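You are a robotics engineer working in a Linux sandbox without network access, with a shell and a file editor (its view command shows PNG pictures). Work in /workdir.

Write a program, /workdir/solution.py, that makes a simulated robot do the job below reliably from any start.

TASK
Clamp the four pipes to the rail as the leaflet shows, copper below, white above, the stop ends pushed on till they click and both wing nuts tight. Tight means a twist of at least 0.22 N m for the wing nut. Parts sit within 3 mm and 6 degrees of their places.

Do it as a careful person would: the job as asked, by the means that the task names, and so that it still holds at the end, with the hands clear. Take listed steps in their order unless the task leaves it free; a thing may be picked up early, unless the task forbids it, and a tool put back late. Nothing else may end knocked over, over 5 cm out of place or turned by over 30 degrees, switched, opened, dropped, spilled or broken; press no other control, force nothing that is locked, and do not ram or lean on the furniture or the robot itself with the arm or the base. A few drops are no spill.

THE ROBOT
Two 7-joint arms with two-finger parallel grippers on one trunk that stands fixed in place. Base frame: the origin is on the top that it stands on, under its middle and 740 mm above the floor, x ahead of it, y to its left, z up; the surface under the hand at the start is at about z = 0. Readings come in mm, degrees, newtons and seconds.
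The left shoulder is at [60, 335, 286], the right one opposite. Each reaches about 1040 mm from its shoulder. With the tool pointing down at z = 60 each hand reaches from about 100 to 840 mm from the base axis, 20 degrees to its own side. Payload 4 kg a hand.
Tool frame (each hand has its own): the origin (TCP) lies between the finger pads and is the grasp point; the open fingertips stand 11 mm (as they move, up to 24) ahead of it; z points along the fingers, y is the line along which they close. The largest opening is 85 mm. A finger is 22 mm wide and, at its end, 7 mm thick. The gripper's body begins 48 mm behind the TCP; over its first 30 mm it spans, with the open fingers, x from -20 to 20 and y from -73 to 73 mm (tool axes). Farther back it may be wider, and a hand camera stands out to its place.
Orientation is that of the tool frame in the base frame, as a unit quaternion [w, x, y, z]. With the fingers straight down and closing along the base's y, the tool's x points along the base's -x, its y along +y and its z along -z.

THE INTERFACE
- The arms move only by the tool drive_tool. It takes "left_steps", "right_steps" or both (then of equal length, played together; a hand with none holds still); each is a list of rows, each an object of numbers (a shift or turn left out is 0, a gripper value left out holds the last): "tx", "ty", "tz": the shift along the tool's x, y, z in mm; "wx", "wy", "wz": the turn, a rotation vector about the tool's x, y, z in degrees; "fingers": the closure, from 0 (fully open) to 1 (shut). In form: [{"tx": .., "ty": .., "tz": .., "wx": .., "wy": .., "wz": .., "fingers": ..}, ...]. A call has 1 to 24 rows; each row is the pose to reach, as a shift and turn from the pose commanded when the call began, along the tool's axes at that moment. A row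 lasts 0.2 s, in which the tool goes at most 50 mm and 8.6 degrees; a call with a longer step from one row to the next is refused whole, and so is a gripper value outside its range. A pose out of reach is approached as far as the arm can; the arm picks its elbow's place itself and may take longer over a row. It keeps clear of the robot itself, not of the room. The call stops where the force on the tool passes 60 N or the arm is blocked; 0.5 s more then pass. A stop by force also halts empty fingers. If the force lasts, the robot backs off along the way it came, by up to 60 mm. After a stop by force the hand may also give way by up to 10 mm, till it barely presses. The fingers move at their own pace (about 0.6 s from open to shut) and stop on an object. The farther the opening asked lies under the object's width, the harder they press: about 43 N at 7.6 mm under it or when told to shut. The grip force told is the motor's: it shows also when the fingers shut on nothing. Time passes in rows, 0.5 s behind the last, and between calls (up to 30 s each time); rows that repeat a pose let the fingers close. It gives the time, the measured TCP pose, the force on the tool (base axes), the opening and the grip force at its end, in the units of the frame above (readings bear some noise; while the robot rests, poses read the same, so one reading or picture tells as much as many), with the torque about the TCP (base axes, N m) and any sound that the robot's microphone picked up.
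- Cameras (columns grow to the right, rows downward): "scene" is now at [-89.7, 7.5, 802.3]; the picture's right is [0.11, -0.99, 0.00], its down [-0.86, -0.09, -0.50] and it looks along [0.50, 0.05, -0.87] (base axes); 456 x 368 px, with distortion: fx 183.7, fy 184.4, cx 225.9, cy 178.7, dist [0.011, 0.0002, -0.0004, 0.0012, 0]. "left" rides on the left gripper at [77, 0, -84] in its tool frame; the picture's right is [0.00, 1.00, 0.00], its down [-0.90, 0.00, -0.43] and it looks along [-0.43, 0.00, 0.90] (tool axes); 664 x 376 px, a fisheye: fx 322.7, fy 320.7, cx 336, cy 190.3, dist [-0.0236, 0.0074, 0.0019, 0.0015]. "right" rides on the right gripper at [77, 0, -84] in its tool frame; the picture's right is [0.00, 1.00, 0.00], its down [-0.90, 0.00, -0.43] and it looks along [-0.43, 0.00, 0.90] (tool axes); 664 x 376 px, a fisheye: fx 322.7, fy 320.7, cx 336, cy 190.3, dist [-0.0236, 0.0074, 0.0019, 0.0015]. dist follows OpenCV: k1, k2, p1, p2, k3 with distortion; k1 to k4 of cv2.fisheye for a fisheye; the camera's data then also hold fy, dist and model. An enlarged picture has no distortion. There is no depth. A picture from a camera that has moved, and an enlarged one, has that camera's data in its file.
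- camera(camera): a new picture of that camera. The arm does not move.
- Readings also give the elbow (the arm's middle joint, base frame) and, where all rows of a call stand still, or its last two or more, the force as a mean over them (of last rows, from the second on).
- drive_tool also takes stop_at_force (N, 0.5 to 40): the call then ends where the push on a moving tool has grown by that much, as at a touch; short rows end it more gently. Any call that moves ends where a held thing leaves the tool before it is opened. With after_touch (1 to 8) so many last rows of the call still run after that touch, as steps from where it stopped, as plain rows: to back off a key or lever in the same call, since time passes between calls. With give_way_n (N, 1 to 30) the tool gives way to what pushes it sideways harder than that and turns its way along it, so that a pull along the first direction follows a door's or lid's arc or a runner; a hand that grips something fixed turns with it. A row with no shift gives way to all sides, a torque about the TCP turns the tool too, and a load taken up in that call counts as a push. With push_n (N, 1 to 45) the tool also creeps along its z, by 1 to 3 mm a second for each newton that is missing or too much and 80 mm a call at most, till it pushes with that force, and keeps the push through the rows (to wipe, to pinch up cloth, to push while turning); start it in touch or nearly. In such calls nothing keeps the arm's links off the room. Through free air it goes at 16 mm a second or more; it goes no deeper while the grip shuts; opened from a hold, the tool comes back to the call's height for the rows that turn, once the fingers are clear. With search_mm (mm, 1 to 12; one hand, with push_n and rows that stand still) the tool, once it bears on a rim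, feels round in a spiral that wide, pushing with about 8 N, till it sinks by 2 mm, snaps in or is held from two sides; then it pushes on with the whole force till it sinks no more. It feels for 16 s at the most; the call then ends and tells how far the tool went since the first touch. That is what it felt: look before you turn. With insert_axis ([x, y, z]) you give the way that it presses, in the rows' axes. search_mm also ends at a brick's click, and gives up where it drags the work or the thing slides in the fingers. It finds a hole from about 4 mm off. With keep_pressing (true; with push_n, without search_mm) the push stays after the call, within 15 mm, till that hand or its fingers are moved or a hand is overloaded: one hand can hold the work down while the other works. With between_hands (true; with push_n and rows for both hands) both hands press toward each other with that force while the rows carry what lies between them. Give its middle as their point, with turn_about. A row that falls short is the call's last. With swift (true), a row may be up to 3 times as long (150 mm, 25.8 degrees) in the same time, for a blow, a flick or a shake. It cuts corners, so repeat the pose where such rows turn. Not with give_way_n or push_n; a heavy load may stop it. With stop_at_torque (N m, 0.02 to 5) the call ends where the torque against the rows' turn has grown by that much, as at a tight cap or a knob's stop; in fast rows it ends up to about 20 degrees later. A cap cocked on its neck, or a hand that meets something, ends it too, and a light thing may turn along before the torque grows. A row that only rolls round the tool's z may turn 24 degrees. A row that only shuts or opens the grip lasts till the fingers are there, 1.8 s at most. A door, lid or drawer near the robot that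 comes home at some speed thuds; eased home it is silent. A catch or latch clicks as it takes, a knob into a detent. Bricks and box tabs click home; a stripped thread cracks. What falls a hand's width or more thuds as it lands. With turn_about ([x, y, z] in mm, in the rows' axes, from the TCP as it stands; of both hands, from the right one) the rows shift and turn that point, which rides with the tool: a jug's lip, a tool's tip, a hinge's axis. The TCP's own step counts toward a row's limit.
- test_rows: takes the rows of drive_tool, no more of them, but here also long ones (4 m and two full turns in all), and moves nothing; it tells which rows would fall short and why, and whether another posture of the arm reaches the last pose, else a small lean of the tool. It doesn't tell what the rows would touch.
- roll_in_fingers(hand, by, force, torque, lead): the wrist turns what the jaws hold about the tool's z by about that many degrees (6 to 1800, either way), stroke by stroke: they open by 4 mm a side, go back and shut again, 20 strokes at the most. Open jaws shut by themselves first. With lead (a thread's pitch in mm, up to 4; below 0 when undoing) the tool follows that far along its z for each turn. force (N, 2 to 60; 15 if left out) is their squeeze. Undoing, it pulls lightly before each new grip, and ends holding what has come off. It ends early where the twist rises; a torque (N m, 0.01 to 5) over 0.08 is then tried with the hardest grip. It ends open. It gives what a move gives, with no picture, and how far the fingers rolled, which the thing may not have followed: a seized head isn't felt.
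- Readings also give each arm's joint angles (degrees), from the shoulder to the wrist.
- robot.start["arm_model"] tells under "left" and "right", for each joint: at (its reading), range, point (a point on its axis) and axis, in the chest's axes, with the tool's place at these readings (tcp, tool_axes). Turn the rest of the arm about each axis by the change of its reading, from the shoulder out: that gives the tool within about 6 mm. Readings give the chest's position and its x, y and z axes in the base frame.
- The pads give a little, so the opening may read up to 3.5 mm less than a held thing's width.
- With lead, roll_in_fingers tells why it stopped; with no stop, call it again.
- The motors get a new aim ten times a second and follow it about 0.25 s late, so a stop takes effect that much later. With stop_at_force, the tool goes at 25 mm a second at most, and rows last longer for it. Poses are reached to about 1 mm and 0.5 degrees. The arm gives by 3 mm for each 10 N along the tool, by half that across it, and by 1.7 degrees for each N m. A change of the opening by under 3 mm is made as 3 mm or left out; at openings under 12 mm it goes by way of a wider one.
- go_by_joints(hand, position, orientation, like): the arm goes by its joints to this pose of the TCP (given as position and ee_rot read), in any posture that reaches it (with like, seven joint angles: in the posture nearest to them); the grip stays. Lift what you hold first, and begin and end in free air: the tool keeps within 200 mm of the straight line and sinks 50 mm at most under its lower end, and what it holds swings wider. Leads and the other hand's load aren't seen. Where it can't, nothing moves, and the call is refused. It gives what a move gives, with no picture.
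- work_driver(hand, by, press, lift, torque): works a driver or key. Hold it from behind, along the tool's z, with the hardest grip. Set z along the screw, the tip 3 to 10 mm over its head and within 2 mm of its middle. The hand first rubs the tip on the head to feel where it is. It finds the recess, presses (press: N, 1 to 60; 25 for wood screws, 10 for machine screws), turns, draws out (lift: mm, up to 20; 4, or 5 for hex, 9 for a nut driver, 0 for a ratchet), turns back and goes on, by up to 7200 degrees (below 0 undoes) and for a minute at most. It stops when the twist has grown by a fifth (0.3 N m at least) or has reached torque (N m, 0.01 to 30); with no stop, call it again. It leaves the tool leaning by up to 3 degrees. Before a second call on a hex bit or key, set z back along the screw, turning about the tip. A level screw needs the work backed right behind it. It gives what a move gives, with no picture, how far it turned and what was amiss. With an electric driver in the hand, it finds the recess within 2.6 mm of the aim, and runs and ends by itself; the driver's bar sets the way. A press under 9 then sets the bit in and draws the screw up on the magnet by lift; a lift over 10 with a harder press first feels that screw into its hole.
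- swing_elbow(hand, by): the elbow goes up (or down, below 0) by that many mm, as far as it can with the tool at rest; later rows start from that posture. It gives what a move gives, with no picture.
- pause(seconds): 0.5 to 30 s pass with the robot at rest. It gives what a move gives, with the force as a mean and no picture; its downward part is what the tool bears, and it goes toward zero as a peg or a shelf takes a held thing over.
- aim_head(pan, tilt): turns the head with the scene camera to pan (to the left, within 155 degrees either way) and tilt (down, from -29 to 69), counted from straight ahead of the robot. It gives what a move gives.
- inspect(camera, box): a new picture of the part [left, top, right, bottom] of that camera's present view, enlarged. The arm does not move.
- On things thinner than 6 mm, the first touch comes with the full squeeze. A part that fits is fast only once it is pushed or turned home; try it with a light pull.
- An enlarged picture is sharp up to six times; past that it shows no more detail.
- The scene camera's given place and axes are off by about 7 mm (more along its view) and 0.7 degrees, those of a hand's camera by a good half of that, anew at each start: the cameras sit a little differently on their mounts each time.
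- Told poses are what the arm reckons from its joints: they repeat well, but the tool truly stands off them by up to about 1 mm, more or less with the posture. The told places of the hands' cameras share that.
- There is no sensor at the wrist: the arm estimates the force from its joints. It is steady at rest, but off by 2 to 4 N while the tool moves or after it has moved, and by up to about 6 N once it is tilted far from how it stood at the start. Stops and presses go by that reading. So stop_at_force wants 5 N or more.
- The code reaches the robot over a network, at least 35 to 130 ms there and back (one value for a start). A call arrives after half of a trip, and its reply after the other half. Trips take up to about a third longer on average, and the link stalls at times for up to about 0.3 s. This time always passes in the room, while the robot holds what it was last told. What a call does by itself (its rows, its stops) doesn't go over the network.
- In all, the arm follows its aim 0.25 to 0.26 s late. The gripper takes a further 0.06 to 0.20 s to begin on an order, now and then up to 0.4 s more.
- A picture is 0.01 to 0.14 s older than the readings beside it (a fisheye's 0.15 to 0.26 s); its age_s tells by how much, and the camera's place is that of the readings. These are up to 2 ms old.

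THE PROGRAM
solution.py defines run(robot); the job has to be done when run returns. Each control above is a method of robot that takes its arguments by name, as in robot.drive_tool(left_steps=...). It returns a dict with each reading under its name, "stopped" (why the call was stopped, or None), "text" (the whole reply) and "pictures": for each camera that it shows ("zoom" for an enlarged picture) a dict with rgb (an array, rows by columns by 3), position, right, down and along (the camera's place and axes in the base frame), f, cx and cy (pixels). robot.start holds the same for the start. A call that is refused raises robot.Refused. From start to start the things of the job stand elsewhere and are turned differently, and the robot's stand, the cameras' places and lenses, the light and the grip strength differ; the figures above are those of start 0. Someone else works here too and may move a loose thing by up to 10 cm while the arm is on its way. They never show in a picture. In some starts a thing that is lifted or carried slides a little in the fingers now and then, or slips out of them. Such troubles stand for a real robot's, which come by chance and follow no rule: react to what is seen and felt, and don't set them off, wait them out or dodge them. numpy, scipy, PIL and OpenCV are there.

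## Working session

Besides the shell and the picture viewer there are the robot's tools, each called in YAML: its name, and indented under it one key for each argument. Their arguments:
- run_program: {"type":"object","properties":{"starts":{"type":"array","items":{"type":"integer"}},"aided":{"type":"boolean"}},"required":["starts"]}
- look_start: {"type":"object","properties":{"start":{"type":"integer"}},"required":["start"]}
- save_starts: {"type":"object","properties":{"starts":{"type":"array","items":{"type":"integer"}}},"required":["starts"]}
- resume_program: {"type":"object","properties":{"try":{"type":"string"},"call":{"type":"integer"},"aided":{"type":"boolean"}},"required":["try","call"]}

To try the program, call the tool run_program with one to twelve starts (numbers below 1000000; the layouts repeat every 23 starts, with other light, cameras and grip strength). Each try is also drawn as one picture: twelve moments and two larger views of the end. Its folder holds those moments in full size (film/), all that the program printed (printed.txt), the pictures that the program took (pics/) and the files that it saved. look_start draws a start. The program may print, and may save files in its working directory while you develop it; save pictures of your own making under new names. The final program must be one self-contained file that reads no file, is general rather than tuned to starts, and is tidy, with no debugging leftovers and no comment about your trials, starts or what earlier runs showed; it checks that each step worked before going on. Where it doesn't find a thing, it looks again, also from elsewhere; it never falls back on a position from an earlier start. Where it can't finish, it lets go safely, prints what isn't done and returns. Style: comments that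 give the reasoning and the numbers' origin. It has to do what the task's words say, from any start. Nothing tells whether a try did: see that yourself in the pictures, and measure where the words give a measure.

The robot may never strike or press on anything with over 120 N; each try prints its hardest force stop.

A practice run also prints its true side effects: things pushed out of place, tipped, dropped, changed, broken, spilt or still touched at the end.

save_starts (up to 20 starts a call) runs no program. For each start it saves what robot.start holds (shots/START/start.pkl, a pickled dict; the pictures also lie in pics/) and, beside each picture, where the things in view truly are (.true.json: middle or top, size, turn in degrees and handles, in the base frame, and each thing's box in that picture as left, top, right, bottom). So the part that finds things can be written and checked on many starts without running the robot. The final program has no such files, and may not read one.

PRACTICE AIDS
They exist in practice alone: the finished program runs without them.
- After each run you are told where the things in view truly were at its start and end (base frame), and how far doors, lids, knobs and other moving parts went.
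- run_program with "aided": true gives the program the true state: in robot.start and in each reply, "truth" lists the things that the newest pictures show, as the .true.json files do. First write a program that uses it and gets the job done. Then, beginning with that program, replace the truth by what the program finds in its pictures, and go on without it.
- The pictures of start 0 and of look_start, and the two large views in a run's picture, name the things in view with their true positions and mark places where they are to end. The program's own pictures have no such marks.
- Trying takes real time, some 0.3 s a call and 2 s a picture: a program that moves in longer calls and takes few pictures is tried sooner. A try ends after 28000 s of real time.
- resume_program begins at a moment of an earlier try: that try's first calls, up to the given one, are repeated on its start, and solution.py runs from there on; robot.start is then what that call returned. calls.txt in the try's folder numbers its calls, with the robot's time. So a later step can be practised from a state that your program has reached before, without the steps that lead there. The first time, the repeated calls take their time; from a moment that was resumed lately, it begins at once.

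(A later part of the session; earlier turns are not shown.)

```bash
cd /workdir && cat src/a_head.py src/b_models.py src/c_vision.py
```

```text
"""Clamp four pipes to the rail, in the ten steps of the leaflet.

Each hand camera is first calibrated on the rail. Loose parts are found by colour and
outline, and measured by fitting the edges of their models to enlarged pictures. A part
that lies the wrong way up is turned in quarter turns on the table before it is fitted.
Every step is checked by touch, sound or sight, and tried again if it went wrong.

Units are mm, degrees and newtons. A pose is a 4 x 4 matrix in the base frame.
"""
import contextlib
import copy
import functools
import itertools
from collections import namedtuple

import cv2
import numpy as np
from scipy.optimize import least_squares
from scipy.spatial.transform import Rotation


class Setback(Exception):
    """A step went wrong in a way that another try may mend."""


class OutOfReach(Setback):
    """An arm has no way to a pose; it hasn't moved."""


class Hopeless(Exception):
    """A step can't be done."""


# ---------------------------------------------------------------------------- geometry

X, Y, Z = np.eye(3)


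def pose(position=(0, 0, 0), turn=(0, 0, 0)):
    """A pose from a position and either a rotation vector or a rotation matrix."""
    result = np.eye(4)
    result[:3, 3] = position
    result[:3, :3] = turn if np.ndim(turn) == 2 else Rotation.from_rotvec(turn, degrees=True).as_matrix()
    return result


def shift(x=0.0, y=0.0, z=0.0):
    return pose((x, y, z))


def spin(axis, angle):
    return pose(turn=axis * float(angle))


def inverse(frame):
    return pose(-frame[:3, :3].T @ frame[:3, 3], frame[:3, :3].T)


def apply(frame, points):
    return np.asarray(points, float) @ frame[:3, :3].T + frame[:3, 3]


def twist(frame):
    """The six numbers of a pose: its shift and its rotation vector."""
    return np.r_[frame[:3, 3], Rotation.from_matrix(frame[:3, :3]).as_rotvec(degrees=True)]


def untwist(numbers):
    return pose(numbers[:3], numbers[3:])


def blend(start, end, share):
    """The pose that lies the given share of the way from one pose to another."""
    return start @ untwist(share * twist(inverse(start) @ end))


def level(frame):
    """The pose with the same origin and heading whose z points straight up."""
    return pose(frame[:3, 3], Z * (heading(frame[:3, 0]) if abs(frame[2, 0]) < 0.7 else heading(frame[:3, 1])))


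def gap(first, second):
    """The distance and the angle between two poses."""
    numbers = twist(inverse(first) @ second)
    return np.linalg.norm(numbers[:3]), np.linalg.norm(numbers[3:])


def heading(vector):
    return np.degrees(np.arctan2(vector[1], vector[0]))


def wrap(angle, period=360):
    return (angle + period / 2) % period - period / 2


def unit(vectors):
    return vectors / np.maximum(np.linalg.norm(vectors, axis=-1, keepdims=True), 1e-9)


def grid(*axes):
    """Every combination of the values given for each axis, one a row."""
    return np.stack(np.meshgrid(*axes, indexing="ij"), -1).reshape(-1, len(axes)).astype(float)


def span(limit, step):
    return np.arange(-limit, limit + step / 2, step)


# ------------------------------------------------------------------------------ models

def line_samples(start, end, spacing):
    """Points and tangents along an edge; its very ends belong to two edges and are left out."""
    count = max(1, round(np.linalg.norm(end - start) / spacing))
    shares = (np.arange(count)[:, None] + 0.5) / count
    return np.c_[start + shares * (end - start), np.tile(unit(end - start), (count, 1))]


def circle_samples(radius, height, spacing):
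    angles = np.linspace(0, 2 * np.pi, max(12, round(2 * np.pi * radius / spacing)), endpoint=False)
    cos, sin = np.cos(angles), np.sin(angles)
    return np.c_[radius * cos, radius * sin, 0 * cos + height, -sin, cos, 0 * cos]


def moved_samples(frame, samples):
    return np.c_[apply(frame, samples[:, :3]), samples[:, 3:] @ frame[:3, :3].T]


class Solid:
    """A body that lies between the corners `low` and `high` of its own frame."""

    def __init__(self, low, high, frame):
        self.low, self.high, self.frame = np.array(low, float), np.array(high, float), frame

    def overshoot(self, points):
        return np.maximum(self.low - points, points - self.high)

    def distance(self, points):
        """How far the points lie outside the bounds; negative inside."""
        overshoot = self.overshoot(points)
        return np.linalg.norm(np.maximum(overshoot, 0), axis=1) + np.minimum(overshoot.max(1), 0)

    def skin(self, spacing):
        points = grid(*[np.linspace(a, b, int((b - a) / spacing) + 2) for a, b in zip(self.low, self.high)])
        return points[((points == self.low) | (points == self.high)).any(1)]


class Prism(Solid):
    """An outline in the xy plane of a frame, drawn out along z."""

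    def __init__(self, outline, bottom, top, frame=np.eye(4)):
        self.outline = np.array(outline, float)
        super().__init__([*self.outline.min(0), bottom], [*self.outline.max(0), top], frame)

    def loops(self):
        return [np.c_[self.outline, np.full(len(self.outline), z)] for z in (self.low[2], self.high[2])]

    def contains(self, points):
        """Even-odd rule: a ray along x from an inner point crosses the outline an odd number of times."""
        x, y = points[..., 0], points[..., 1]
        inside = np.zeros(x.shape, bool)
        for (x0, y0), (x1, y1) in zip(self.outline, np.roll(self.outline, 1, 0)):
            if y0 != y1:
                inside ^= ((y0 > y) != (y1 > y)) & (x < x0 + (y - y0) * (x1 - x0) / (y1 - y0))
        return inside

    def edges(self, eye, spacing):
        return self.creases(spacing)

    @functools.lru_cache(None)
    def creases(self, spacing):
        bottom, top = self.loops()
        sides = unit(np.roll(self.outline, -1, 0) - self.outline)
        sharp = (sides * np.roll(sides, 1, 0)).sum(1) < np.cos(np.radians(30))
        lines = [pair for loop in (bottom, top) for pair in zip(loop, np.roll(loop, -1, 0))]
        lines += zip(bottom[sharp], top[sharp])
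        return np.vstack([line_samples(start, end, spacing) for start, end in lines])


class Lathe(Solid):
    """A round body about the z axis of a frame, from pairs of height and radius."""

    def __init__(self, profile, frame=np.eye(4)):
        self.profile = np.array(profile, float)
        self.radius = self.profile[:, 1].max()
        super().__init__([-self.radius, -self.radius, profile[0][0]], [self.radius, self.radius, profile[-1][0]], frame)

    def overshoot(self, points):
        return np.c_[np.hypot(points[:, 0], points[:, 1]) - self.radius, super().overshoot(points)[:, 2]]

    def skin(self, spacing):
        points = super().skin(spacing)
        points[:, :2] /= np.maximum(np.hypot(points[:, :1], points[:, 1:2]) / self.radius, 1)
        return points

    def loops(self):
        return [circle_samples(radius, height, radius / 3)[:, :3] for height, radius in self.profile]

    def contains(self, points):
        return np.hypot(points[..., 0], points[..., 1]) < np.interp(points[..., 2], *self.profile.T) - 0.2

    def edges(self, eye, spacing):
        """The circles of the profile, and the lines where the view grazes its straight stretches."""
        found = [circle_samples(radius, height, spacing) for height, radius in self.profile]
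        distance = np.hypot(eye[0], eye[1])
        for (z0, r0), (z1, r1) in zip(self.profile, self.profile[1:]):
            if r0 == r1 and distance > r0:
                for side in (-1, 1):
                    angle = np.arctan2(eye[1], eye[0]) + side * np.arccos(r0 / distance)
                    foot = r0 * np.array([np.cos(angle), np.sin(angle), 0])
                    found.append(line_samples(foot + z0 * Z, foot + z1 * Z, spacing))
        return np.vstack(found)


def rectangle(x0, x1, y0, y1):
    return [(x0, y0), (x1, y0), (x1, y1), (x0, y1)]


def block(x0, x1, y0, y1, z0, z1, frame=np.eye(4)):
    return Prism(rectangle(x0, x1, y0, y1), z0, z1, frame)


def post(radius, bottom, top, frame=np.eye(4)):
    return Lathe([(bottom, radius), (top, radius)], frame)


class Model:
    """Solids, and marks on them (holes, printed lines) as points with tangents."""

    def __init__(self, solids, marks=(), spacing=2.0):
        self.solids, self.marks, self.spacing = solids, list(marks), spacing
        self.corners = [apply(solid.frame, np.vstack(solid.loops())) for solid in solids]
        self.points = np.vstack(self.corners)
        self.radius = np.linalg.norm(self.points, axis=1).max()

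    def skins(self):
        """Points on each solid's surface, closer together on small solids, which get into tight places."""
        return [apply(solid.frame, solid.skin(max(5, np.median(solid.high - solid.low) / 7))) for solid in self.solids]

    def core(self):
        """Some 80 points spread through the solids."""
        points = np.random.default_rng(0).uniform(self.points.min(0), self.points.max(0), (4000, 3))
        inside = np.zeros(len(points), bool)
        for solid in self.solids:
            local = apply(inverse(solid.frame), points)
            inside |= (solid.distance(local) < 0) & solid.contains(local)
        return points[inside][:80]

    def edges(self, eye):
        return np.vstack(self.marks + [
            moved_samples(solid.frame, solid.edges(apply(inverse(solid.frame), eye), self.spacing))
            for solid in self.solids])

    def hides(self, points, eye):
        """Which points the solids hide from the eye: each ray is probed where it crosses a solid's bounds."""
        hidden = np.zeros(len(points), bool)
        for solid in self.solids:
            back = inverse(solid.frame)
            origins = apply(back, points)
            rays = apply(back, eye) - origins
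            rays[np.abs(rays) < 1e-9] = 1e-9
            # The bounds are drawn in a little, so that a solid doesn't hide its own edges.
            bounds = np.stack([solid.low + 0.15 - origins, solid.high - 0.15 - origins]) / rays
            enter = np.maximum(bounds.min(0).max(1), 0.6 / np.linalg.norm(rays, axis=1))
            leave = np.minimum(bounds.max(0).min(1), 1)
            hit = np.flatnonzero((enter < leave) & ~hidden)
            if len(hit):
                shares = enter[hit, None] + (leave - enter)[hit, None] * np.linspace(0.02, 0.98, 16)
                hidden[hit] = solid.contains(origins[hit, None] + shares[..., None] * rays[hit, None]).any(1)
        return hidden


class Body(namedtuple("Body", "model pose")):
    """A model in its place."""

    @property
    def points(self):
        return apply(self.pose, np.vstack(self.model.skins))


AMPLE = 30.0    # a clearance beyond this is not told apart from it


def clearance(points, bodies):
    """The least distance from the points to the bodies."""
    least = AMPLE
    for model, place in bodies:
        near = points[np.linalg.norm(points - place[:3, 3], axis=1) < model.radius + AMPLE]
        if len(near):
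            least = min(least, *[solid.distance(apply(inverse(place @ solid.frame), near)).min()
                                 for solid in model.solids])
    return least


# ------------------------------------------------------------------------------- parts

# Sizes were measured in calibrated close-ups. A part's frame lies in its middle, with x along its
# length and z up. The rail's frame has x along its arrow and lies on the table under the plate's
# middle; the leaflet's view from above centres the pipes on it.
STUD_X, STUD_TOP, CHANNEL_Z = 85.0, 118.0, 22.0
PIPE_Y, PIPE_RADIUS, PIPE_END = 25.0, 11.0, 140.0
UPRIGHT = spin(X, 90)       # for an outline that is drawn in x and z
ALONG_X = spin(Y, 90)       # for a round body about x
LABEL = np.array([(x, y, 6.0) for x, y in rectangle(5, 55, -67, -37)])
WING = np.array([(7.5, -7), (11.6, -6.3), (20.6, 3), (20.5, 11.2), (14, 12.7), (7.2, 2.7)])


def grooved_side(height):
    """One long side of a clamp's outline, with a half-round groove for each pipe."""
    angles = np.radians(np.linspace(0, 180, 9))
    grooves = [(x + PIPE_RADIUS * np.cos(a), height - PIPE_RADIUS * np.sin(a))
               for x in (PIPE_Y, -PIPE_Y) for a in angles]
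    return np.array([(47, height)] + grooves + [(-47, height)])


def plate_model(outline):
    """A clamp or a cover: 30 mm wide, with a hole for the stud."""
    prism = Prism(outline, -15, 15, UPRIGHT)
    return Model([prism], [circle_samples(4.6, z, 1.2) for z in (prism.low[1], prism.high[1])])


def rail_model():
    lip = np.array([(19, 6), (19, 26.3), (17.3, 26.3), (15.8, CHANNEL_Z)])
    solids = [block(-125, 125, -70, 70, 0, 6)]
    for x in (-STUD_X, STUD_X):
        solids.append(Prism(np.r_[lip, lip[::-1] * (-1, 1)], -60, 60, shift(x) @ UPRIGHT))
        solids.append(Lathe([(CHANNEL_Z, 4), (STUD_TOP - 1, 4), (STUD_TOP, 3.1)], shift(x)))
    return Model(solids, [line_samples(a, b, 1.5) for a, b in zip(LABEL, np.roll(LABEL, 1, 0))], 3.0)


class Kind:
    """What is known of one sort of thing.

    rests: the ways in which it can lie, as pairs of a turn and the height of what it lies on.
    twins: the turns that leave it looking the same.
    widths: its width along each of its axes on which the fingers may close.
    dip: how far below its middle the fingertips reach when it is gripped to be fitted.
    offsets: where along it it may be gripped for that.
    yellow: the corners of a yellow patch, which tells its ends apart.
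    """

    def __init__(self, name, colour, model, rests, twins=(), widths=None, dip=0, offsets=(0,),
                 yellow=None, is_round=False):
        self.name, self.model, self.twins = name, model, [np.eye(4), *twins]
        self.colours = (colour,) if yellow is None else (colour, "yellow")
        self.rests = [shift(z=floor - apply(turn, model.points)[:, 2].min()) @ turn for turn, floor in rests]
        self.widths, self.dip, self.offsets, self.yellow, self.is_round = widths, dip, offsets, yellow, is_round


FLAT, ON_SIDE, ON_END = np.eye(4), spin(X, 90), spin(Y, 90)
OVER, ABOUT = spin(X, 180), spin(Z, 180)
RACK_TOP = 14.0     # the wooden rack under the pipes and the batten under the covers
# A pipe's long sides tell little of its height or of where it ends, so its rings get the more points.
PIPE_MODEL = Model([Lathe([(-PIPE_END, 12.6), (-126, 12.6), (-124, 13.3), (-110.5, 13.3)], ALONG_X),
                    post(PIPE_RADIUS, -110.5, PIPE_END, ALONG_X)],
                   [moved_samples(ALONG_X, circle_samples(radius, x, 1.0))
                    for x, radius in ((-PIPE_END, 12.6), (-110.5, 13.3), (118, PIPE_RADIUS), (PIPE_END, PIPE_RADIUS))], 5.0)

RAIL = Kind("rail", "grey", rail_model(), [(FLAT, 0)], yellow=LABEL)
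GREEN = Kind("green clamp half", "green", plate_model(np.r_[grooved_side(10), [(-47, -10), (47, -10)]]),
             [(FLAT, 0), (OVER, 0), (ON_SIDE, 0), (ON_END, 0)], [ABOUT], {1: 30, 2: 20}, 3, (0, -33, 33))
BLACK = Kind("black clamp", "dark", plate_model(np.r_[grooved_side(22), -grooved_side(22)]),
             [(FLAT, 0), (ON_SIDE, 0), (ON_END, 0)], [ABOUT, OVER, ABOUT @ OVER], {1: 30, 2: 44}, 0,
             (0, -33, 33))
COVER = Kind("cover", "light", plate_model(rectangle(-45, 45, -2, 2)),
             [(FLAT, RACK_TOP), (FLAT, 0)], [ABOUT, OVER, ABOUT @ OVER], {1: 30}, 1.5)
COPPER, WHITE = (
    Kind(name, colour, PIPE_MODEL, [(FLAT, RACK_TOP - 2.3), (spin(Y, 0.55), 0)], [], {1: 22}, 11, (0, 15, -15, 30, -30),
         yellow=PIPE_MODEL.corners[0], is_round=True)
    for name, colour in (("copper pipe", "copper"), ("white pipe", "light")))
# A stop end's marks are its mouth, the two edges of its blue ring and a groove near its closed end.
STOP_END = Kind("stop end", "grey",
                Model([Lathe([(-14, 15), (11, 15), (14, 12)], ALONG_X)],
                      [moved_samples(ALONG_X, circle_samples(radius, x, 1.5))
                       for x, radius in ((-14, 11.4), (-12.5, 15), (-10, 15), (8, 15))], 1.5),
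                [(spin(Y, -90), 0), (FLAT, 0), (ON_END, 0)], [OVER], {1: 30}, 11, is_round=True)
# A nut's middle is that of a grip along its axis, in which one finger lies between the wings.
NUT = Kind("wing nut", "grey",
           Model([post(8.85, -8.3, 2.7)] + [Prism(WING * (side, 1), -1.9, 1.9, UPRIGHT) for side in (-1, 1)],
                 [circle_samples(4.3, 2.7, 1.2)], 1.2),
           [(ON_SIDE, 0), (FLAT, 0), (OVER, 0)], [ABOUT], {0: 42, 1: 18, 2: 17}, 5.3)
SMALL = (STOP_END, NUT)


# ------------------------------------------------------------------------------ vision

class Picture:
    """A picture with its camera's pose (x right, y down, z along the view) and lens."""

    def __init__(self, data, correction=np.eye(4)):
        self.rgb = data["rgb"]
        axes = np.c_[data["right"], data["down"], data["along"]]
        self.told = pose(data["position"], Rotation.from_matrix(axes).as_matrix())
        self.frame = self.told @ correction
        self.focal = np.array([data["f"], data.get("fy", data["f"])])
        self.centre = np.array([data["cx"], data["cy"]]) - 0.5     # told from the corner, not the middle, of a pixel
        self.fisheye = data["dist"] if data.get("model") == "fisheye" else None
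        self.blurs = {}

    def corrected(self, correction):
        picture = copy.copy(self)
        picture.frame = self.told @ correction
        return picture

    @property
    def eye(self):
        return self.frame[:3, 3]

    def project(self, points, frame=None):
        local = apply(inverse(self.frame if frame is None else frame), points)
        if self.fisheye is None:
            return local[..., :2] / np.maximum(local[..., 2:], 1) * self.focal + self.centre
        radius = np.maximum(np.linalg.norm(local[..., :2], axis=-1, keepdims=True), 1e-9)
        angle = np.arctan2(radius, local[..., 2:])
        bent = angle * (1 + sum(k * angle ** (2 * i + 2) for i, k in enumerate(self.fisheye)))
        return local[..., :2] / radius * bent * self.focal + self.centre

    def shows(self, pixels, margin=3):
        return ((pixels > margin) & (pixels < np.array(self.rgb.shape[1::-1]) - 1 - margin)).all(-1)

    def pixels_per_mm(self, point):
        return self.focal[0] / np.linalg.norm(point - self.eye)

    def blurred(self, blur):
        if blur not in self.blurs:
            self.blurs[blur] = cv2.GaussianBlur(self.rgb.astype(np.float32), (0, 0), blur)
        return self.blurs[blur]


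def tones(colours):
    """Log brightness and two log colour ratios. Logs make edges in the dark count, and the
    ratios weigh double because shadows and highlights hardly change them."""
    return np.log(colours + 20) @ np.float32([[1 / 3, 2, 0], [1 / 3, -2, 2], [1 / 3, 0, -2]])


def sample(image, pixels):
    pixels = pixels.astype(np.float32)
    return cv2.remap(image, pixels[..., 0], pixels[..., 1], cv2.INTER_LINEAR, borderMode=cv2.BORDER_REPLICATE)


def visible_edges(picture, model, frame, screens):
    """The model's edge points that the picture should show, with the edges' normals in it.
    Screens are pairs of a model and its pose that may stand in front."""
    samples = model.edges(apply(inverse(frame), picture.eye))
    points = apply(frame, samples[:, :3])
    pixels = picture.project(points)
    along = picture.project(apply(frame, samples[:, :3] + 0.1 * samples[:, 3:])) - pixels
    # An edge that points at the camera has no direction in the picture.
    keep = picture.shows(pixels) & (np.linalg.norm(along, axis=1) > 0.03 * picture.pixels_per_mm(frame[:3, 3]))
    for other, place in [(model, frame)] + list(screens):
        back = inverse(place)
        keep[keep] = ~other.hides(apply(back, points[keep]), apply(back, picture.eye))
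    return samples[keep, :3], unit(along[keep] @ [[0, 1], [-1, 0]])


EDGE_CONTRAST = 0.06    # tone step per pixel of a clear edge; the wood's grain stays under a third of it


def edge_offsets(picture, pixels, normals, reach):
    """For each point, the distance along its normal to the most likely edge, and that edge's clearness."""
    steps = np.arange(-np.ceil(reach) - 2, np.ceil(reach) + 3)
    lines = pixels[:, None] + steps[:, None] * normals[:, None]
    sideways = normals[:, None] @ [[0, -1], [1, 0]]
    profiles = sum(sample(picture.blurred(0.8), lines + k * sideways) for k in (-1.5, 0, 1.5)) / 3
    slope, rise = (np.linalg.norm(values[:, 2:] - values[:, :-2], axis=2) / 2 for values in (tones(profiles), profiles))
    before, here, after = slope[:, :-2], slope[:, 1:-1], slope[:, 2:]
    merit = np.sqrt(here) * ((here >= before) & (here > after)) * np.exp(-(steps[2:-2] / reach) ** 2)
    rows, best = np.arange(len(pixels)), merit.argmax(1)
    clearness = np.clip(1.5 * here[rows, best] / EDGE_CONTRAST - 0.5, 0, 1) * (merit[rows, best] > 0)
    # Logs draw a blurred edge toward its dark side, so its exact place is the peak of the plain slope.
    before, here, after = (np.log(rise[rows, best + k] + 0.1) for k in range(3))
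    fraction = (before - after) / np.minimum(2 * (before + after - 2 * here), -0.1)
    return steps[2:-2][best] + np.clip(fraction, -1.5, 1.5), clearness * picture.shows(pixels)


FIXED = 0.001           # the slack of what may not change


class Fit:
    """A model's pose, fitted to the edges in a picture.

    The pose may differ from the guess by a shift and turn in the axes of `about`; `slack` gives
    the spread expected of each of these six numbers. If `trials` lists such differences, the fit
    begins at the best of them. `support` is the share of the visible edges that were found;
    `merit` also counts how many they are, so as to choose among ways in which a thing may lie.
    """

    def __init__(self, picture, model, guess, about, slack, screens=(), trials=None):
        self.picture, self.about, self.local = picture, about, inverse(about) @ guess
        self.change, self.pose, self.support, self.merit = np.zeros(6), guess, 0.0, -np.inf
        self.points, self.normals = visible_edges(picture, model, guess, screens)
        self.scale = picture.pixels_per_mm(guess[:3, 3])
        if trials is not None and len(self.points) >= 12:
            self.change = self.best_trial(trials, np.array(slack, float))
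        for reach in (2.5, 1.5, 0.8):
            self.points, self.normals = visible_edges(picture, model, self.placed(self.change), screens)
            if len(self.points) < 12:
                return
            for _ in range(3):
                self.improve(max(reach * self.scale, 2.0), np.array(slack, float))
        self.pose = self.placed(self.change)
        pixels = self.pixels(self.change)
        tolerance = max(0.5 * self.scale, 1.2)
        offsets, clearness = edge_offsets(picture, pixels, self.normals, 1.5 * tolerance)
        self.found = pixels + offsets[:, None] * self.normals
        self.weights = clearness * (np.abs(offsets) < tolerance)
        self.support, self.merit = self.weights.mean(), (self.weights - 0.6).sum()

    def placed(self, change):
        return self.about @ untwist(change) @ self.local

    def pixels(self, change):
        return self.picture.project(apply(self.placed(change), self.points))

    def best_trial(self, trials, slack):
        """The trial whose edges lie on the most contrast, seen blurred by about the trials' spacing."""
        blur = max(round(0.7 * self.scale), 1)
        image = self.picture.blurred(blur)
        stride = max(1, len(self.points) // 200)
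        points, normals = apply(self.local, self.points[::stride]), self.normals[::stride]
        turns = Rotation.from_rotvec(trials[:, 3:], degrees=True).as_matrix()
        pixels = self.picture.project(apply(self.about, points @ turns.transpose(0, 2, 1) + trials[:, None, :3]))
        steps = tones(sample(image, pixels + blur * normals)) - tones(sample(image, pixels - blur * normals))
        contrast = np.tanh(np.linalg.norm(steps, axis=2) / (5 * EDGE_CONTRAST)) * self.picture.shows(pixels)
        return trials[np.argmax(contrast.mean(1) - 0.003 * ((trials / slack) ** 2).sum(1))]

    def improve(self, reach, slack):
        """One robust Gauss-Newton step toward the edges found within reach."""
        pixels = self.pixels(self.change)
        offsets, clearness = edge_offsets(self.picture, pixels, self.normals, reach)
        slopes = np.stack([((self.pixels(self.change + 0.01 * row) - pixels) * self.normals).sum(1) / 0.01
                           for row in np.eye(6)], 1)
        weights = clearness / (1 + (offsets / (0.35 * reach)) ** 2) / (0.5 * self.scale) ** 2
        normal = slopes.T @ (weights[:, None] * slopes) + np.diag(slack ** -2)
        self.change = self.change + np.linalg.solve(normal, slopes.T @ (weights * offsets) - self.change / slack ** 2)


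def calibrate(fits, rail):
    """A hand camera's offset from its told pose, and the rail's pose as this arm reckons it,
    from free fits of the rail in pictures taken from several sides."""
    def unpack(numbers):
        return untwist(numbers[:6]), pose(rail[:3, 3] * (1, 1, 0) + numbers[6:9], Z * (heading(rail[:3, 0]) + numbers[9]))

    def misfit(numbers):
        correction, place = unpack(numbers)
        # The spreads are those given for the camera's mount and for the arm's reckoning.
        parts = [numbers[:3] / 4, numbers[3:6] / 0.5, numbers[8:9] / 0.3, numbers[10:] / 0.25]
        for fit, error in zip(fits, numbers[10:].reshape(-1, 3)):
            camera = shift(*error) @ fit.picture.told @ correction
            pixels = fit.picture.project(apply(place, fit.points), camera)
            parts.append(((pixels - fit.found) * fit.normals).sum(1) * fit.weights / 1.5)
        return np.concatenate(parts)

    return unpack(least_squares(misfit, np.zeros(10 + 3 * len(fits))).x)
```

```bash
cd /workdir && cat src/d_maps.py src/e_arms.py
```

```text
# ------------------------------------------------------------- finding things on the table

CELL = 1.5                                  # mm; about a pixel of a survey picture
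MAP_CORNER = np.array([-300.0, -700.0])     # the map covers all that the hands can reach
GROUND = grid(np.arange(-700, 700, CELL), np.arange(-300, 1000, CELL), [0])[:, [1, 0, 2]].reshape(934, -1, 3)


def to_cells(points):
    return (np.asarray(points)[..., :2] - MAP_CORNER) / CELL


def disc(radius):
    return cv2.getStructuringElement(cv2.MORPH_ELLIPSE, (2 * round(radius / CELL) + 1,) * 2)


def largest_outline(mask):
    outlines = cv2.findContours(mask.astype(np.uint8), cv2.RETR_EXTERNAL, cv2.CHAIN_APPROX_SIMPLE)[0]
    return cv2.convexHull(max(outlines, key=cv2.contourArea)) if outlines else None


def halo(points, margin, count=48):
    """Points spread evenly along a loop that runs round the given ones at a margin."""
    angles = np.linspace(0, 2 * np.pi, 25)
    ways = np.c_[np.cos(angles), np.sin(angles)]
    loop = points[(points @ ways.T).argmax(0)] + margin * ways
    lengths = np.r_[0, np.cumsum(np.linalg.norm(np.diff(loop, axis=0), axis=1))]
    stations = np.linspace(0, lengths[-1], count, endpoint=False)
    return np.c_[np.interp(stations, lengths, loop[:, 0]), np.interp(stations, lengths, loop[:, 1])]


def sort_colours(picture, pixels):
    """For each colour, which of an array of places in the picture show it."""
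    logs = np.log(picture.blurred(0.6) + 8)
    shades = np.dstack([logs.mean(2), -np.diff(logs, axis=2)])
    # The wood's own colour takes out the cast of the light and the camera. Against it, grey lies
    # at -0.19 in log red over green and at -0.38 in log green over blue.
    woody = cv2.inRange(shades, (4.2, 0.1, 0.25), (6, 0.45, 0.8)) > 0
    wood = np.median(shades[woody], axis=0) if woody.any() else np.float32([4.9, 0.21, 0.39])
    light, red, warm = sample(shades - wood, pixels).transpose(2, 0, 1)
    green = (red < -0.25) & (red - warm / 2 < -0.18)
    grey = (0.19 * red + 0.38 * warm < -0.09) & ~green
    return {"wood": (np.abs(red) < 0.12) & (warm > -0.15) & (warm < 0.25) & (light > -0.9), "green": green,
            "grey": grey & (light > -1.3), "dark": (grey | (light < -1.6)) & ~green & (light < -0.2),
            "light": grey & (light > -0.45), "copper": red > 0.25, "yellow": (warm > 0.3) & (np.abs(red) < 0.25)}


class View:
    """A wide picture, laid flat on the table's plane and sorted into colours."""

    def __init__(self, picture, screens):
        self.picture, self.eye = picture, picture.eye
        pixels = picture.project(GROUND)
        # The fisheye's rim is dark, and flatter than 53 degrees things hide each other.
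        self.open = (picture.shows(pixels) & (np.linalg.norm(pixels - picture.centre, axis=2) < 330)
                     & (np.linalg.norm(GROUND[..., :2] - self.eye[:2], axis=2) < 1.3 * self.eye[2])).astype(np.uint8)
        for body in screens:
            self.cover(body)
        self.colours = sort_colours(picture, pixels)

    def flat(self, points):
        """The cells in front of which the camera sees these points."""
        heights = self.eye[2] - points[:, 2:]
        return to_cells(self.eye[:2] + (points[:, :2] - self.eye[:2]) * self.eye[2] / heights)

    def cover(self, body, margin=4):
        """Leave out what a known body hides."""
        for skin in body.model.skins:
            points = apply(body.pose, skin)
            points = points[points[:, 2] < self.eye[2] - 25]
            if len(points):
                outline = cv2.convexHull(self.flat(points).round().astype(np.int32))
                cv2.fillConvexPoly(self.open, outline, 0)
                cv2.polylines(self.open, [outline], True, 0, round(2 * margin / CELL))

    def share(self, *colours):
        return (np.any([self.colours[colour] for colour in colours], axis=0) & (self.open > 0)).astype(np.float32)

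    def filled(self, body, share):
        """The mean of a share over a body's outline."""
        return sample(share, self.flat(apply(body.pose, body.model.core))[None]).mean()

    def seeds(self, colour, region):
        """The middles of the colour's blobs: where it is denser than round about."""
        share = self.share(colour) * region
        density = cv2.GaussianBlur(share, (0, 0), 9 / CELL) - 0.5 * cv2.blur(share, (round(90 / CELL),) * 2)
        peaks = density == cv2.dilate(density, np.ones((round(32 / CELL),) * 2, np.uint8))
        return np.argwhere((density > 0.2) & peaks)[:, ::-1] * CELL + MAP_CORNER

    def match(self, kind, rest, seed, share, yellow):
        """The pose near a seed in which a thing's outline is best filled with its colour, and free of
        it outside; and the difference of the two shares, as a score. A rough search leads a fine one."""
        marked = kind.yellow is not None
        anchor = kind.yellow.mean(0) if marked else np.zeros(3)
        rest = shift(*-apply(rest, anchor)[:2]) @ rest
        spot = seed + (self.eye[:2] - seed) * apply(rest, anchor)[2] / self.eye[2]
        reach = 10 if marked else 0.6 * kind.model.radius
        step = min(30, np.degrees(12 / np.linalg.norm(apply(rest, kind.model.points)[:, :2], axis=1).max()))
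        yaws = np.arange(0, 360 if marked else 180, step)
        for shifts in (grid(*[span(reach, reach / 4)] * 2), grid(*[span(reach / 4, reach / 12)] * 2)):
            def mean(image, cells):
                return sample(image, cells + shifts[:, None] / CELL).mean(1)

            scores = []
            for yaw in yaws:
                place = pose([*spot, 0], Z * yaw) @ rest
                scores.append(mean(share, self.flat(apply(place, kind.model.core)))
                              - mean(share, halo(self.flat(apply(place, kind.model.points)), 4 / CELL)))
                if marked:
                    scores[-1] *= np.minimum(2 * mean(yellow, self.flat(apply(place, (kind.yellow + anchor) / 2))), 1)
            best = np.unravel_index(np.argmax(scores), np.shape(scores))
            spot, yaw = spot + shifts[best[1]], yaws[best[0]]
            yaws = yaw + span(step / 2, step / 4)
        return np.max(scores), pose([*spot, 0], Z * yaw) @ rest

    def find(self, kinds, region, least=0.42):
        """The things of these kinds in the region, best first; each hides its place from the later ones."""
        matches, found = [], []
        for kind in kinds:
            shares = self.share(*kind.colours), self.share("yellow")
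            for seed in self.seeds(kind.colours[-1], region):
                rests = [self.match(kind, kind.rests[0], seed, *shares)]
                if least / 2 < rests[0][0]:
                    rests += [self.match(kind, rest, seed, *shares) for rest in kind.rests[1:]]
                best = max(score for score, _ in rests)
                if best > least:
                    matches.append((best, kind, [place for score, place in rests if score > 0.75 * best]))
        for score, kind, guesses in sorted(matches, key=lambda match: -match[0]):
            if self.filled(Body(kind.model, guesses[0]), self.share(*kind.colours)) > 0.5:
                # From afar, heights are hard to tell, so the likeliest one stands if it fits at all.
                fit = best_fit(self.picture, kind, [guess for guess in guesses if abs(guess - guesses[0])[2, 3] < 0.5])
                if fit.support < 0.55:
                    fit = best_fit(self.picture, kind, guesses)
                found.append(Part(kind, fit.pose, score * fit.support, guesses))
                self.cover(found[-1].body)
        return found


class Part:
    """A thing on the table; `trust` says from 0 to 1 how well it has been recognised, and
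    `guesses` are other ways in which it may lie."""

    def __init__(self, kind, place, trust=1.0, guesses=()):
        self.kind, self.pose, self.trust, self.guesses = kind, place, trust, list(guesses)

    @property
    def body(self):
        return Body(self.kind.model, self.pose)

    @property
    def core(self):
        return apply(self.pose, self.kind.model.core)

    def overlaps(self, other):
        """Whether, seen from above, a third of either part lies on the other."""
        near = np.linalg.norm((self.core[:, None] - other.core)[..., :2], axis=2) < 6
        return max(near.any(0).mean(), near.any(1).mean()) > 1 / 3


def best_fit(picture, kind, guesses, screens=(), reach=4):
    """The best fit of a thing that rests on something level. An outline hardly tells its ends apart,
    nor a small thing's sides, so the guesses are also tried turned round."""
    turn, fits = min(np.degrees(reach / kind.model.radius), 16), []
    yaws = range(0, 360, 90) if kind in SMALL else (0,) if kind.yellow is not None else (0, 180)
    for guess, yaw in itertools.product(guesses, yaws):
        place = pose(guess[:3, 3], spin(Z, yaw)[:3, :3] @ guess[:3, :3])
        # A nut on its side may roll by 20 degrees, till a wing meets the table.
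        rolls = np.degrees(np.arcsin(place[2, 0])) + span(20, 20) if kind is NUT and abs(place[2, 2]) < 0.5 else [0]
        trials = grid(span(reach, 1.3), span(reach, 1.3), [0], [0], rolls, span(turn, turn / 2))
        fits.append(Fit(picture, kind.model, place, level(place),
                        [reach, reach, FIXED, FIXED, np.ptp(rolls) / 2 + FIXED, 2 * turn], screens, trials))
    # The first guess is the likeliest, and another has to beat it clearly.
    return max(fits, key=lambda fit: fit.merit + (0.06 * len(fit.points) if fit in fits[:len(yaws)] else 0))


# -------------------------------------------------------------------------------- arms

def tool_pose(position, yaw, pitch=0.0):
    """Fingers down, with the camera behind them looking toward `yaw`; they lean that way by `pitch`."""
    return pose(position, Z * yaw) @ spin(Y, 180 - pitch)


def yaw_and_pitch(tool):
    yaw = heading(tool[:3, 1]) - 90
    return yaw, np.degrees(np.arctan2(tool[:3, 2] @ spin(Z, yaw)[:3, 0], -tool[2, 2]))


# The fingers swing as they close: the closure, and how far the tips stand ahead of the TCP, by opening.
OPENINGS = (0, 21.7, 29.4, 38.4, 51.1, 68.5, 85.2)
CLOSURES = (1, 0.75, 0.65, 0.55, 0.4, 0.2, 0)
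TIPS = (24.1, 24.2, 24, 22.9, 21, 17, 11)
WIDE_OPEN, SHUT = 85, 0
PAD = 11.0      # half a finger's width


def tip(opening):
    return np.interp(opening, OPENINGS, TIPS)


@functools.lru_cache(None)
def finger_model(opening):
    """The gripper's front, which its camera sees: the palm, and for each finger its tip, pad and knuckle."""
    inner, end = opening / 2, tip(opening)
    solids = [block(-20, 20, -73, 73, -80, -48)]
    for turn in (FLAT, ABOUT):
        solids += [block(-PAD, PAD, inner, inner + 6.5, end - 7, end, turn),
                   block(-PAD, PAD, inner, inner + 13, end - 38, end - 7, turn),
                   block(-20, 20, inner, inner + 28, -48, end - 38, turn)]
    return Model(solids)


@functools.lru_cache(None)
def hand_model(opening):
    """The same with the gripper's body, the camera and its bracket, and the wrist."""
    return Model(finger_model(opening).solids + [post(43, -138, -80), block(-54, 92, -14, 14, -121, -85),
                                                 block(-46, 78, -48, 48, -170, -138), post(48, -355, -170)])


def raised(frame, height):
    return shift(z=height) @ frame


def at_height(frame, height):
    return raised(frame, height - frame[2, 3])


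def creep(start, end, step):
    """Poses a short row apart, for a gentle touch."""
    return [blend(start, end, share) for share in np.linspace(0, 1, int(gap(start, end)[0] / step) + 2)]


def sweep(start, goal, corners, turn, count):
    """Tool poses along a line through some corners. The hand turns about the upright by `turn`,
    while its lean goes over from that of the start to that of the goal."""
    shares = np.linspace(0, 1, count)
    lengths = np.r_[0, np.cumsum(np.linalg.norm(np.diff(corners, axis=0), axis=1) + 1e-6)]
    leans = [unit(np.cross(tool[:3, 2], Z)) * np.arccos(np.clip(-tool[2, 2], -1, 1)) for tool in (start, goal)]
    path = np.tile(np.eye(4), (count, 1, 1))
    path[:, :3, 3] = np.transpose([np.interp(shares * lengths[-1], lengths, column) for column in corners.T])
    path[:, :3, :3] = (Rotation.from_rotvec(leans[0] + np.outer(shares, leans[1] - leans[0]))
                       * Rotation.from_rotvec(np.outer(shares, Z * turn), degrees=True)
                       * Rotation.from_rotvec(-leans[0])).as_matrix() @ start[:3, :3]
    return list(path)


class Chain:
    """An arm's joints, from the robot's own model of them."""

    WRIST, UPPER_ARM, FOREARM = 310.0, 420.8, 314.4     # between the joints' points in that model

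    def __init__(self, start, side):
        model, chest = start["arm_model"][side], pose(start["chest position"], np.transpose(start["chest axes"]))
        self.zero, self.ranges = np.array(model["at"]), np.array(model["range"])
        self.points, self.axes = apply(chest, model["point"]), unit(model["axis"] @ chest[:3, :3].T)
        self.tool = chest @ pose(model["tcp"], np.transpose(model["tool_axes"]))
        self.shoulder = np.r_[self.points[0, :2], self.points[1, 2]]

    def reckon(self, joints):
        """For rows of joint angles: the tool's poses, and how they change with each joint (in m and rad)."""
        frames, points, axes = np.tile(np.eye(4), (len(joints), 1, 1)), [], []
        for point, axis, angles in zip(self.points, self.axes, (joints - self.zero).T):
            points.append(frames[:, :3, :3] @ point + frames[:, :3, 3])
            axes.append(frames[:, :3, :3] @ axis)
            frames[:, :3, :3] = frames[:, :3, :3] @ Rotation.from_rotvec(np.outer(angles, axis), degrees=True).as_matrix()
            frames[:, :3, 3] = points[-1] - frames[:, :3, :3] @ point
        frames = frames @ self.tool
        return frames, np.dstack([np.cross(axes, frames[:, :3, 3] - points) / 1000, axes]).transpose(1, 2, 0)

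    def strain(self, joints):
        """What it costs to be near the joints' ends, or near a straight wrist. That has to spin to
        follow the tool, and may come out of it bent the other way, with little turn left."""
        margins = np.minimum(joints - self.ranges[:, 0], self.ranges[:, 1] - joints) / (30, 20, 100, 20, 100, 18, 40)
        margins = np.concatenate([margins, (joints[..., 5:6] - 5) / 30], -1)
        return 6 * (np.clip(1 - margins, 0, 1.5) ** 2).sum(-1)

    def rehearse(self, joints, paths):
        """The strain along each of some equally long paths. The robot follows rows with the least
        motion of its joints, and so does this."""
        joints, strains = np.tile(joints, (len(paths), 1)), []
        for goals in np.swapaxes(paths, 0, 1):
            for _ in range(3):
                frames, slopes = self.reckon(joints)
                errors = np.c_[(goals - frames)[:, :3, 3] / 1000,
                               Rotation.from_matrix(goals[:, :3, :3] @ frames[:, :3, :3].swapaxes(1, 2)).as_rotvec()]
                steps = slopes.swapaxes(1, 2) @ np.linalg.solve(slopes @ slopes.swapaxes(1, 2) + 1e-4 * np.eye(6), errors[..., None])
                joints = np.clip(joints + np.degrees(steps[..., 0]), *self.ranges.T)
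            strains.append(self.strain(joints) + 20 * (np.linalg.norm(errors, axis=1) > 0.02))
        return np.transpose(strains)

    def elbow(self, tool):
        """The highest place of the elbow for a pose, and the wrist's place, both from the shoulder."""
        line = apply(tool, -self.WRIST * Z) - self.shoulder
        length = np.linalg.norm(line)
        along = min((self.UPPER_ARM ** 2 - self.FOREARM ** 2 + length ** 2) / (2 * length), self.UPPER_ARM)
        return along * unit(line) + np.sqrt(self.UPPER_ARM ** 2 - along ** 2) * unit(Z - line * line[2] / length ** 2), line

    def cost(self, tool):
        """What it costs to hold a pose with the elbow up. The joints' ranges are alike both ways,
        so the signs of the angles don't matter."""
        elbow, wrist = self.elbow(tool)
        forearm, hinge = unit(wrist - elbow), unit(np.cross(Z, wrist))
        bend = np.cross(forearm, tool[:3, 2])
        cosines = [1, 1, 1, unit(elbow) @ forearm, unit(bend) @ hinge, forearm @ tool[:3, 2], -unit(bend) @ tool[:3, 1]]
        joints = np.degrees(np.arccos(np.clip(cosines, -1, 1)))
        # Right over the shoulder the arm has to swing round. On its way across, it has to pass before the mast.
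        across = -wrist[1] / self.shoulder[1]
        margins = np.array([np.hypot(wrist[0], wrist[1]) - 60, self.shoulder[0] + wrist[0] / across + 10 if across > 0.85 else 70])
        if margins.min() < 0 or not (10 < joints[3] < 146 and joints[4] < 135 and 8 < joints[5] < 122):
            return np.inf
        return self.strain(joints) + 6 * (np.maximum(1 - margins / (180, 70), 0) ** 2).sum()


HOVER = 110.0       # this high over its place, even the lowest clamp clears the stud's tip


class Arm:
    """One arm with its hand and camera."""

    def __init__(self, robot, readings, side):
        self.robot, self.readings, self.side = robot, readings, side
        self.sign = 1 if side == "left" else -1
        self.chain = Chain(robot.start, side)
        self.aim = self.pose            # the pose last commanded, from which rows count
        self.lens = robot.start["pictures"][side]
        self.mount = inverse(self.pose) @ Picture(self.lens).told
        self.correction = np.eye(4)     # of the camera's pose, from the calibration
        self.rail = None                # the rail's pose as this arm reckons it
        self.load = None                # the part in the hand, with its pose in the tool's frame
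        self.width = 0                  # of what the fingers last closed on
        self.pitch = 0                  # of the hand when it took up its load

    def call(self, control, **arguments):
        reply = getattr(self.robot, control)(**arguments)
        self.readings.update(reply)
        return reply

    def read(self, name):
        return np.array(self.readings[f"{self.side}_{name}"], float)

    @property
    def pose(self):
        return pose(self.read("position"), Rotation.from_quat(np.roll(self.read("ee_rot"), -1)).as_matrix())

    @property
    def opening(self):
        return round(float(self.read("width")))

    @property
    def roll(self):
        """The last joint's angle from its stop; it falls as the hand turns clockwise, seen from above."""
        return 180 - self.sign * self.read("joint angles")[6]

    @property
    def fingers(self):
        return Body(finger_model(self.opening), self.pose)

    def row(self, goal, opening=None):
        row = dict(zip(("tx", "ty", "tz", "wx", "wy", "wz"), twist(inverse(self.aim) @ goal).tolist()))
        return row if opening is None else dict(row, fingers=float(np.interp(opening, OPENINGS, CLOSURES)))

    def drive(self, path, opening=None, **options):
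        """Follow a list of poses, and end at rest. Returns the reply, which tells of a stop."""
        poses = []
        for start, end in zip([self.aim] + path, path):
            distance, angle = gap(start, end)
            count = int(max(distance / 48, angle / 8.3)) + 1
            poses += [blend(start, end, (i + 1) / count) for i in range(count)]
        # 20 rows turn by less than half a turn, so that their rotation vectors don't wrap round.
        for first in range(0, len(poses), 20):
            chunk = poses[first:first + 20]
            rows = [self.row(goal, opening) for goal in chunk + chunk[-1:]]
            reply = self.call("drive_tool", **{f"{self.side}_steps": rows}, **options)
            self.follow(chunk[-1], reply)
            self.mind_load()
            if reply["stopped"]:
                break
        return reply

    def mind_load(self):
        """The pads give by up to 3.5 mm; fingers that have closed further have lost their load."""
        if self.load and self.opening < self.width - 6:
            name, self.load = self.load.kind.name, None
            raise Setback(f"the {name} slipped out of the {self.side} hand")

    def follow(self, goal, reply):
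        """Keep track of the commanded pose, which isn't told. A stop leaves it about where the tool
        is. In free air the measured pose is blended in, as errors in the rows' axes would add up."""
        way = goal[:3, 3] - self.aim[:3, 3]
        if reply["stopped"] and gap(self.aim, goal)[1] < 1:
            self.aim = shift(*unit(way) * (unit(way) @ (self.pose - self.aim)[:3, 3])) @ self.aim
        else:
            self.aim = goal
        distance, angle = gap(self.aim, self.pose)
        if np.linalg.norm(self.read("wrist_force")) < 8 and (distance > 4 or angle > 2):
            self.aim = self.pose
        elif np.linalg.norm(self.read("wrist_force")) < 4 and not reply["stopped"]:
            self.aim = blend(self.aim, self.pose, 0.4)

    def move(self, path, opening=None):
        """Follow a path through free air."""
        reply = self.drive(path, opening)
        distance, angle = gap(self.pose, path[-1])
        if reply["stopped"] or distance > 6 or angle > 3:
            self.aim = self.pose
            raise Setback(f"the {self.side} arm didn't arrive: {reply['stopped'] or 'out of reach'}")

    def feel(self, goal, slow=4.0, beyond=0.0, force=6):
        """Go straight to a pose and on beyond it, till something is touched. The stop comes 0.25 s late,
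        so the last stretch is taken slowly. Returns by how much the tool is short of the pose."""
        way = unit((goal - self.aim)[:3, 3])
        # The force reading drifts while the arm moves; an early stop is only believed if it recurs.
        for threshold in (force, force + 5):
            near = shift(*-way * np.clip(way @ (goal - self.aim)[:3, 3], 0, slow)) @ goal
            reply = self.drive(creep(near, shift(*way * beyond) @ goal, 1.2), stop_at_force=threshold)
            short = way @ (goal - self.pose)[:3, 3]
            if not reply["stopped"] or short < 1.5:
                break
        return short

    def grip(self, opening):
        """Only move the fingers; such a row lasts till they are there."""
        self.call("drive_tool", **{f"{self.side}_steps": [{"fingers": self.row(self.aim, opening)["fingers"]}]})

    def close_on(self, width):
        self.grip(SHUT)
        self.width = width
        if not -5 < self.opening - width < 3:
            found = self.opening
            self.grip(max(found, width) + 12)
            raise Setback(f"the {self.side} hand closed to {found} mm instead of {width}")

    def leave(self, opening):
        """Let go, and rise."""
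        self.load = None
        self.grip(opening)
        self.move([raised(self.aim, HOVER)])

    def reaches(self, path):
        rows, last = [self.row(goal) for goal in path], np.zeros(3)
        for row in rows:    # past half a turn, the rotation vector has to run on rather than wrap round
            turn = np.array([row["wx"], row["wy"], row["wz"]])
            last = min(turn, turn - 360 * unit(turn), key=lambda choice: np.linalg.norm(choice - last))
            row.update(zip(("wx", "wy", "wz"), last.tolist()))
        try:
            reply = self.robot.test_rows(**{f"{self.side}_steps": rows})
        except self.robot.Refused:
            return False
        return "every row is in reach" in reply["text"]

    def bearing(self, point):
        return heading(point - self.chain.shoulder)

    def lift_elbow(self):
        """Rows let the elbow wander to the side."""
        drop = (self.chain.shoulder + self.chain.elbow(self.pose)[0] - self.read("elbow"))[2]
        if drop > 25:
            self.swing_elbow(drop + 10)

    def swing_elbow(self, rise):
        with contextlib.suppress(self.robot.Refused):
            self.call("swing_elbow", hand=self.side, by=float(rise))

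    def lookout(self, point, yaw, pitch, distance, aside=0):
        """The tool's pose from which a point is seen a little above the fingers."""
        tool = tool_pose((0, 0, 0), yaw, pitch)
        return shift(*(point - apply(tool @ self.mount, (aside, -0.1 * distance, distance)))) @ tool

    def develop(self, data):
        """A picture's told place differs from the hand's by up to a millimetre; what counts is the hand's."""
        turn = Picture(data).told[:3, :3] @ self.mount[:3, :3].T
        return Picture(dict(data, position=self.pose[:3, 3] + turn @ self.mount[:3, 3]), self.correction)

    def look(self):
        return self.develop(self.call("camera", camera=self.side)["pictures"][self.side])

    def look_at(self, body, margin=12):
        """An enlarged picture of a body and a margin round it."""
        pixels = Picture(self.lens).project(apply(body.pose, body.model.points), self.pose @ self.mount @ self.correction)
        size = np.array(self.lens["rgb"].shape[1::-1])
        scale = self.lens["f"] / np.linalg.norm((self.pose @ self.mount - body.pose)[:3, 3])
        low = np.clip(pixels.min(0) - margin * scale, 0, size - 110)
        high = np.clip(pixels.max(0) + margin * scale, low + 110, size)     # sharp up to six times
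        reply = self.call("inspect", camera=self.side, box=[int(value) for value in (*low, *high)])
        return self.develop(reply["pictures"]["zoom"])
```

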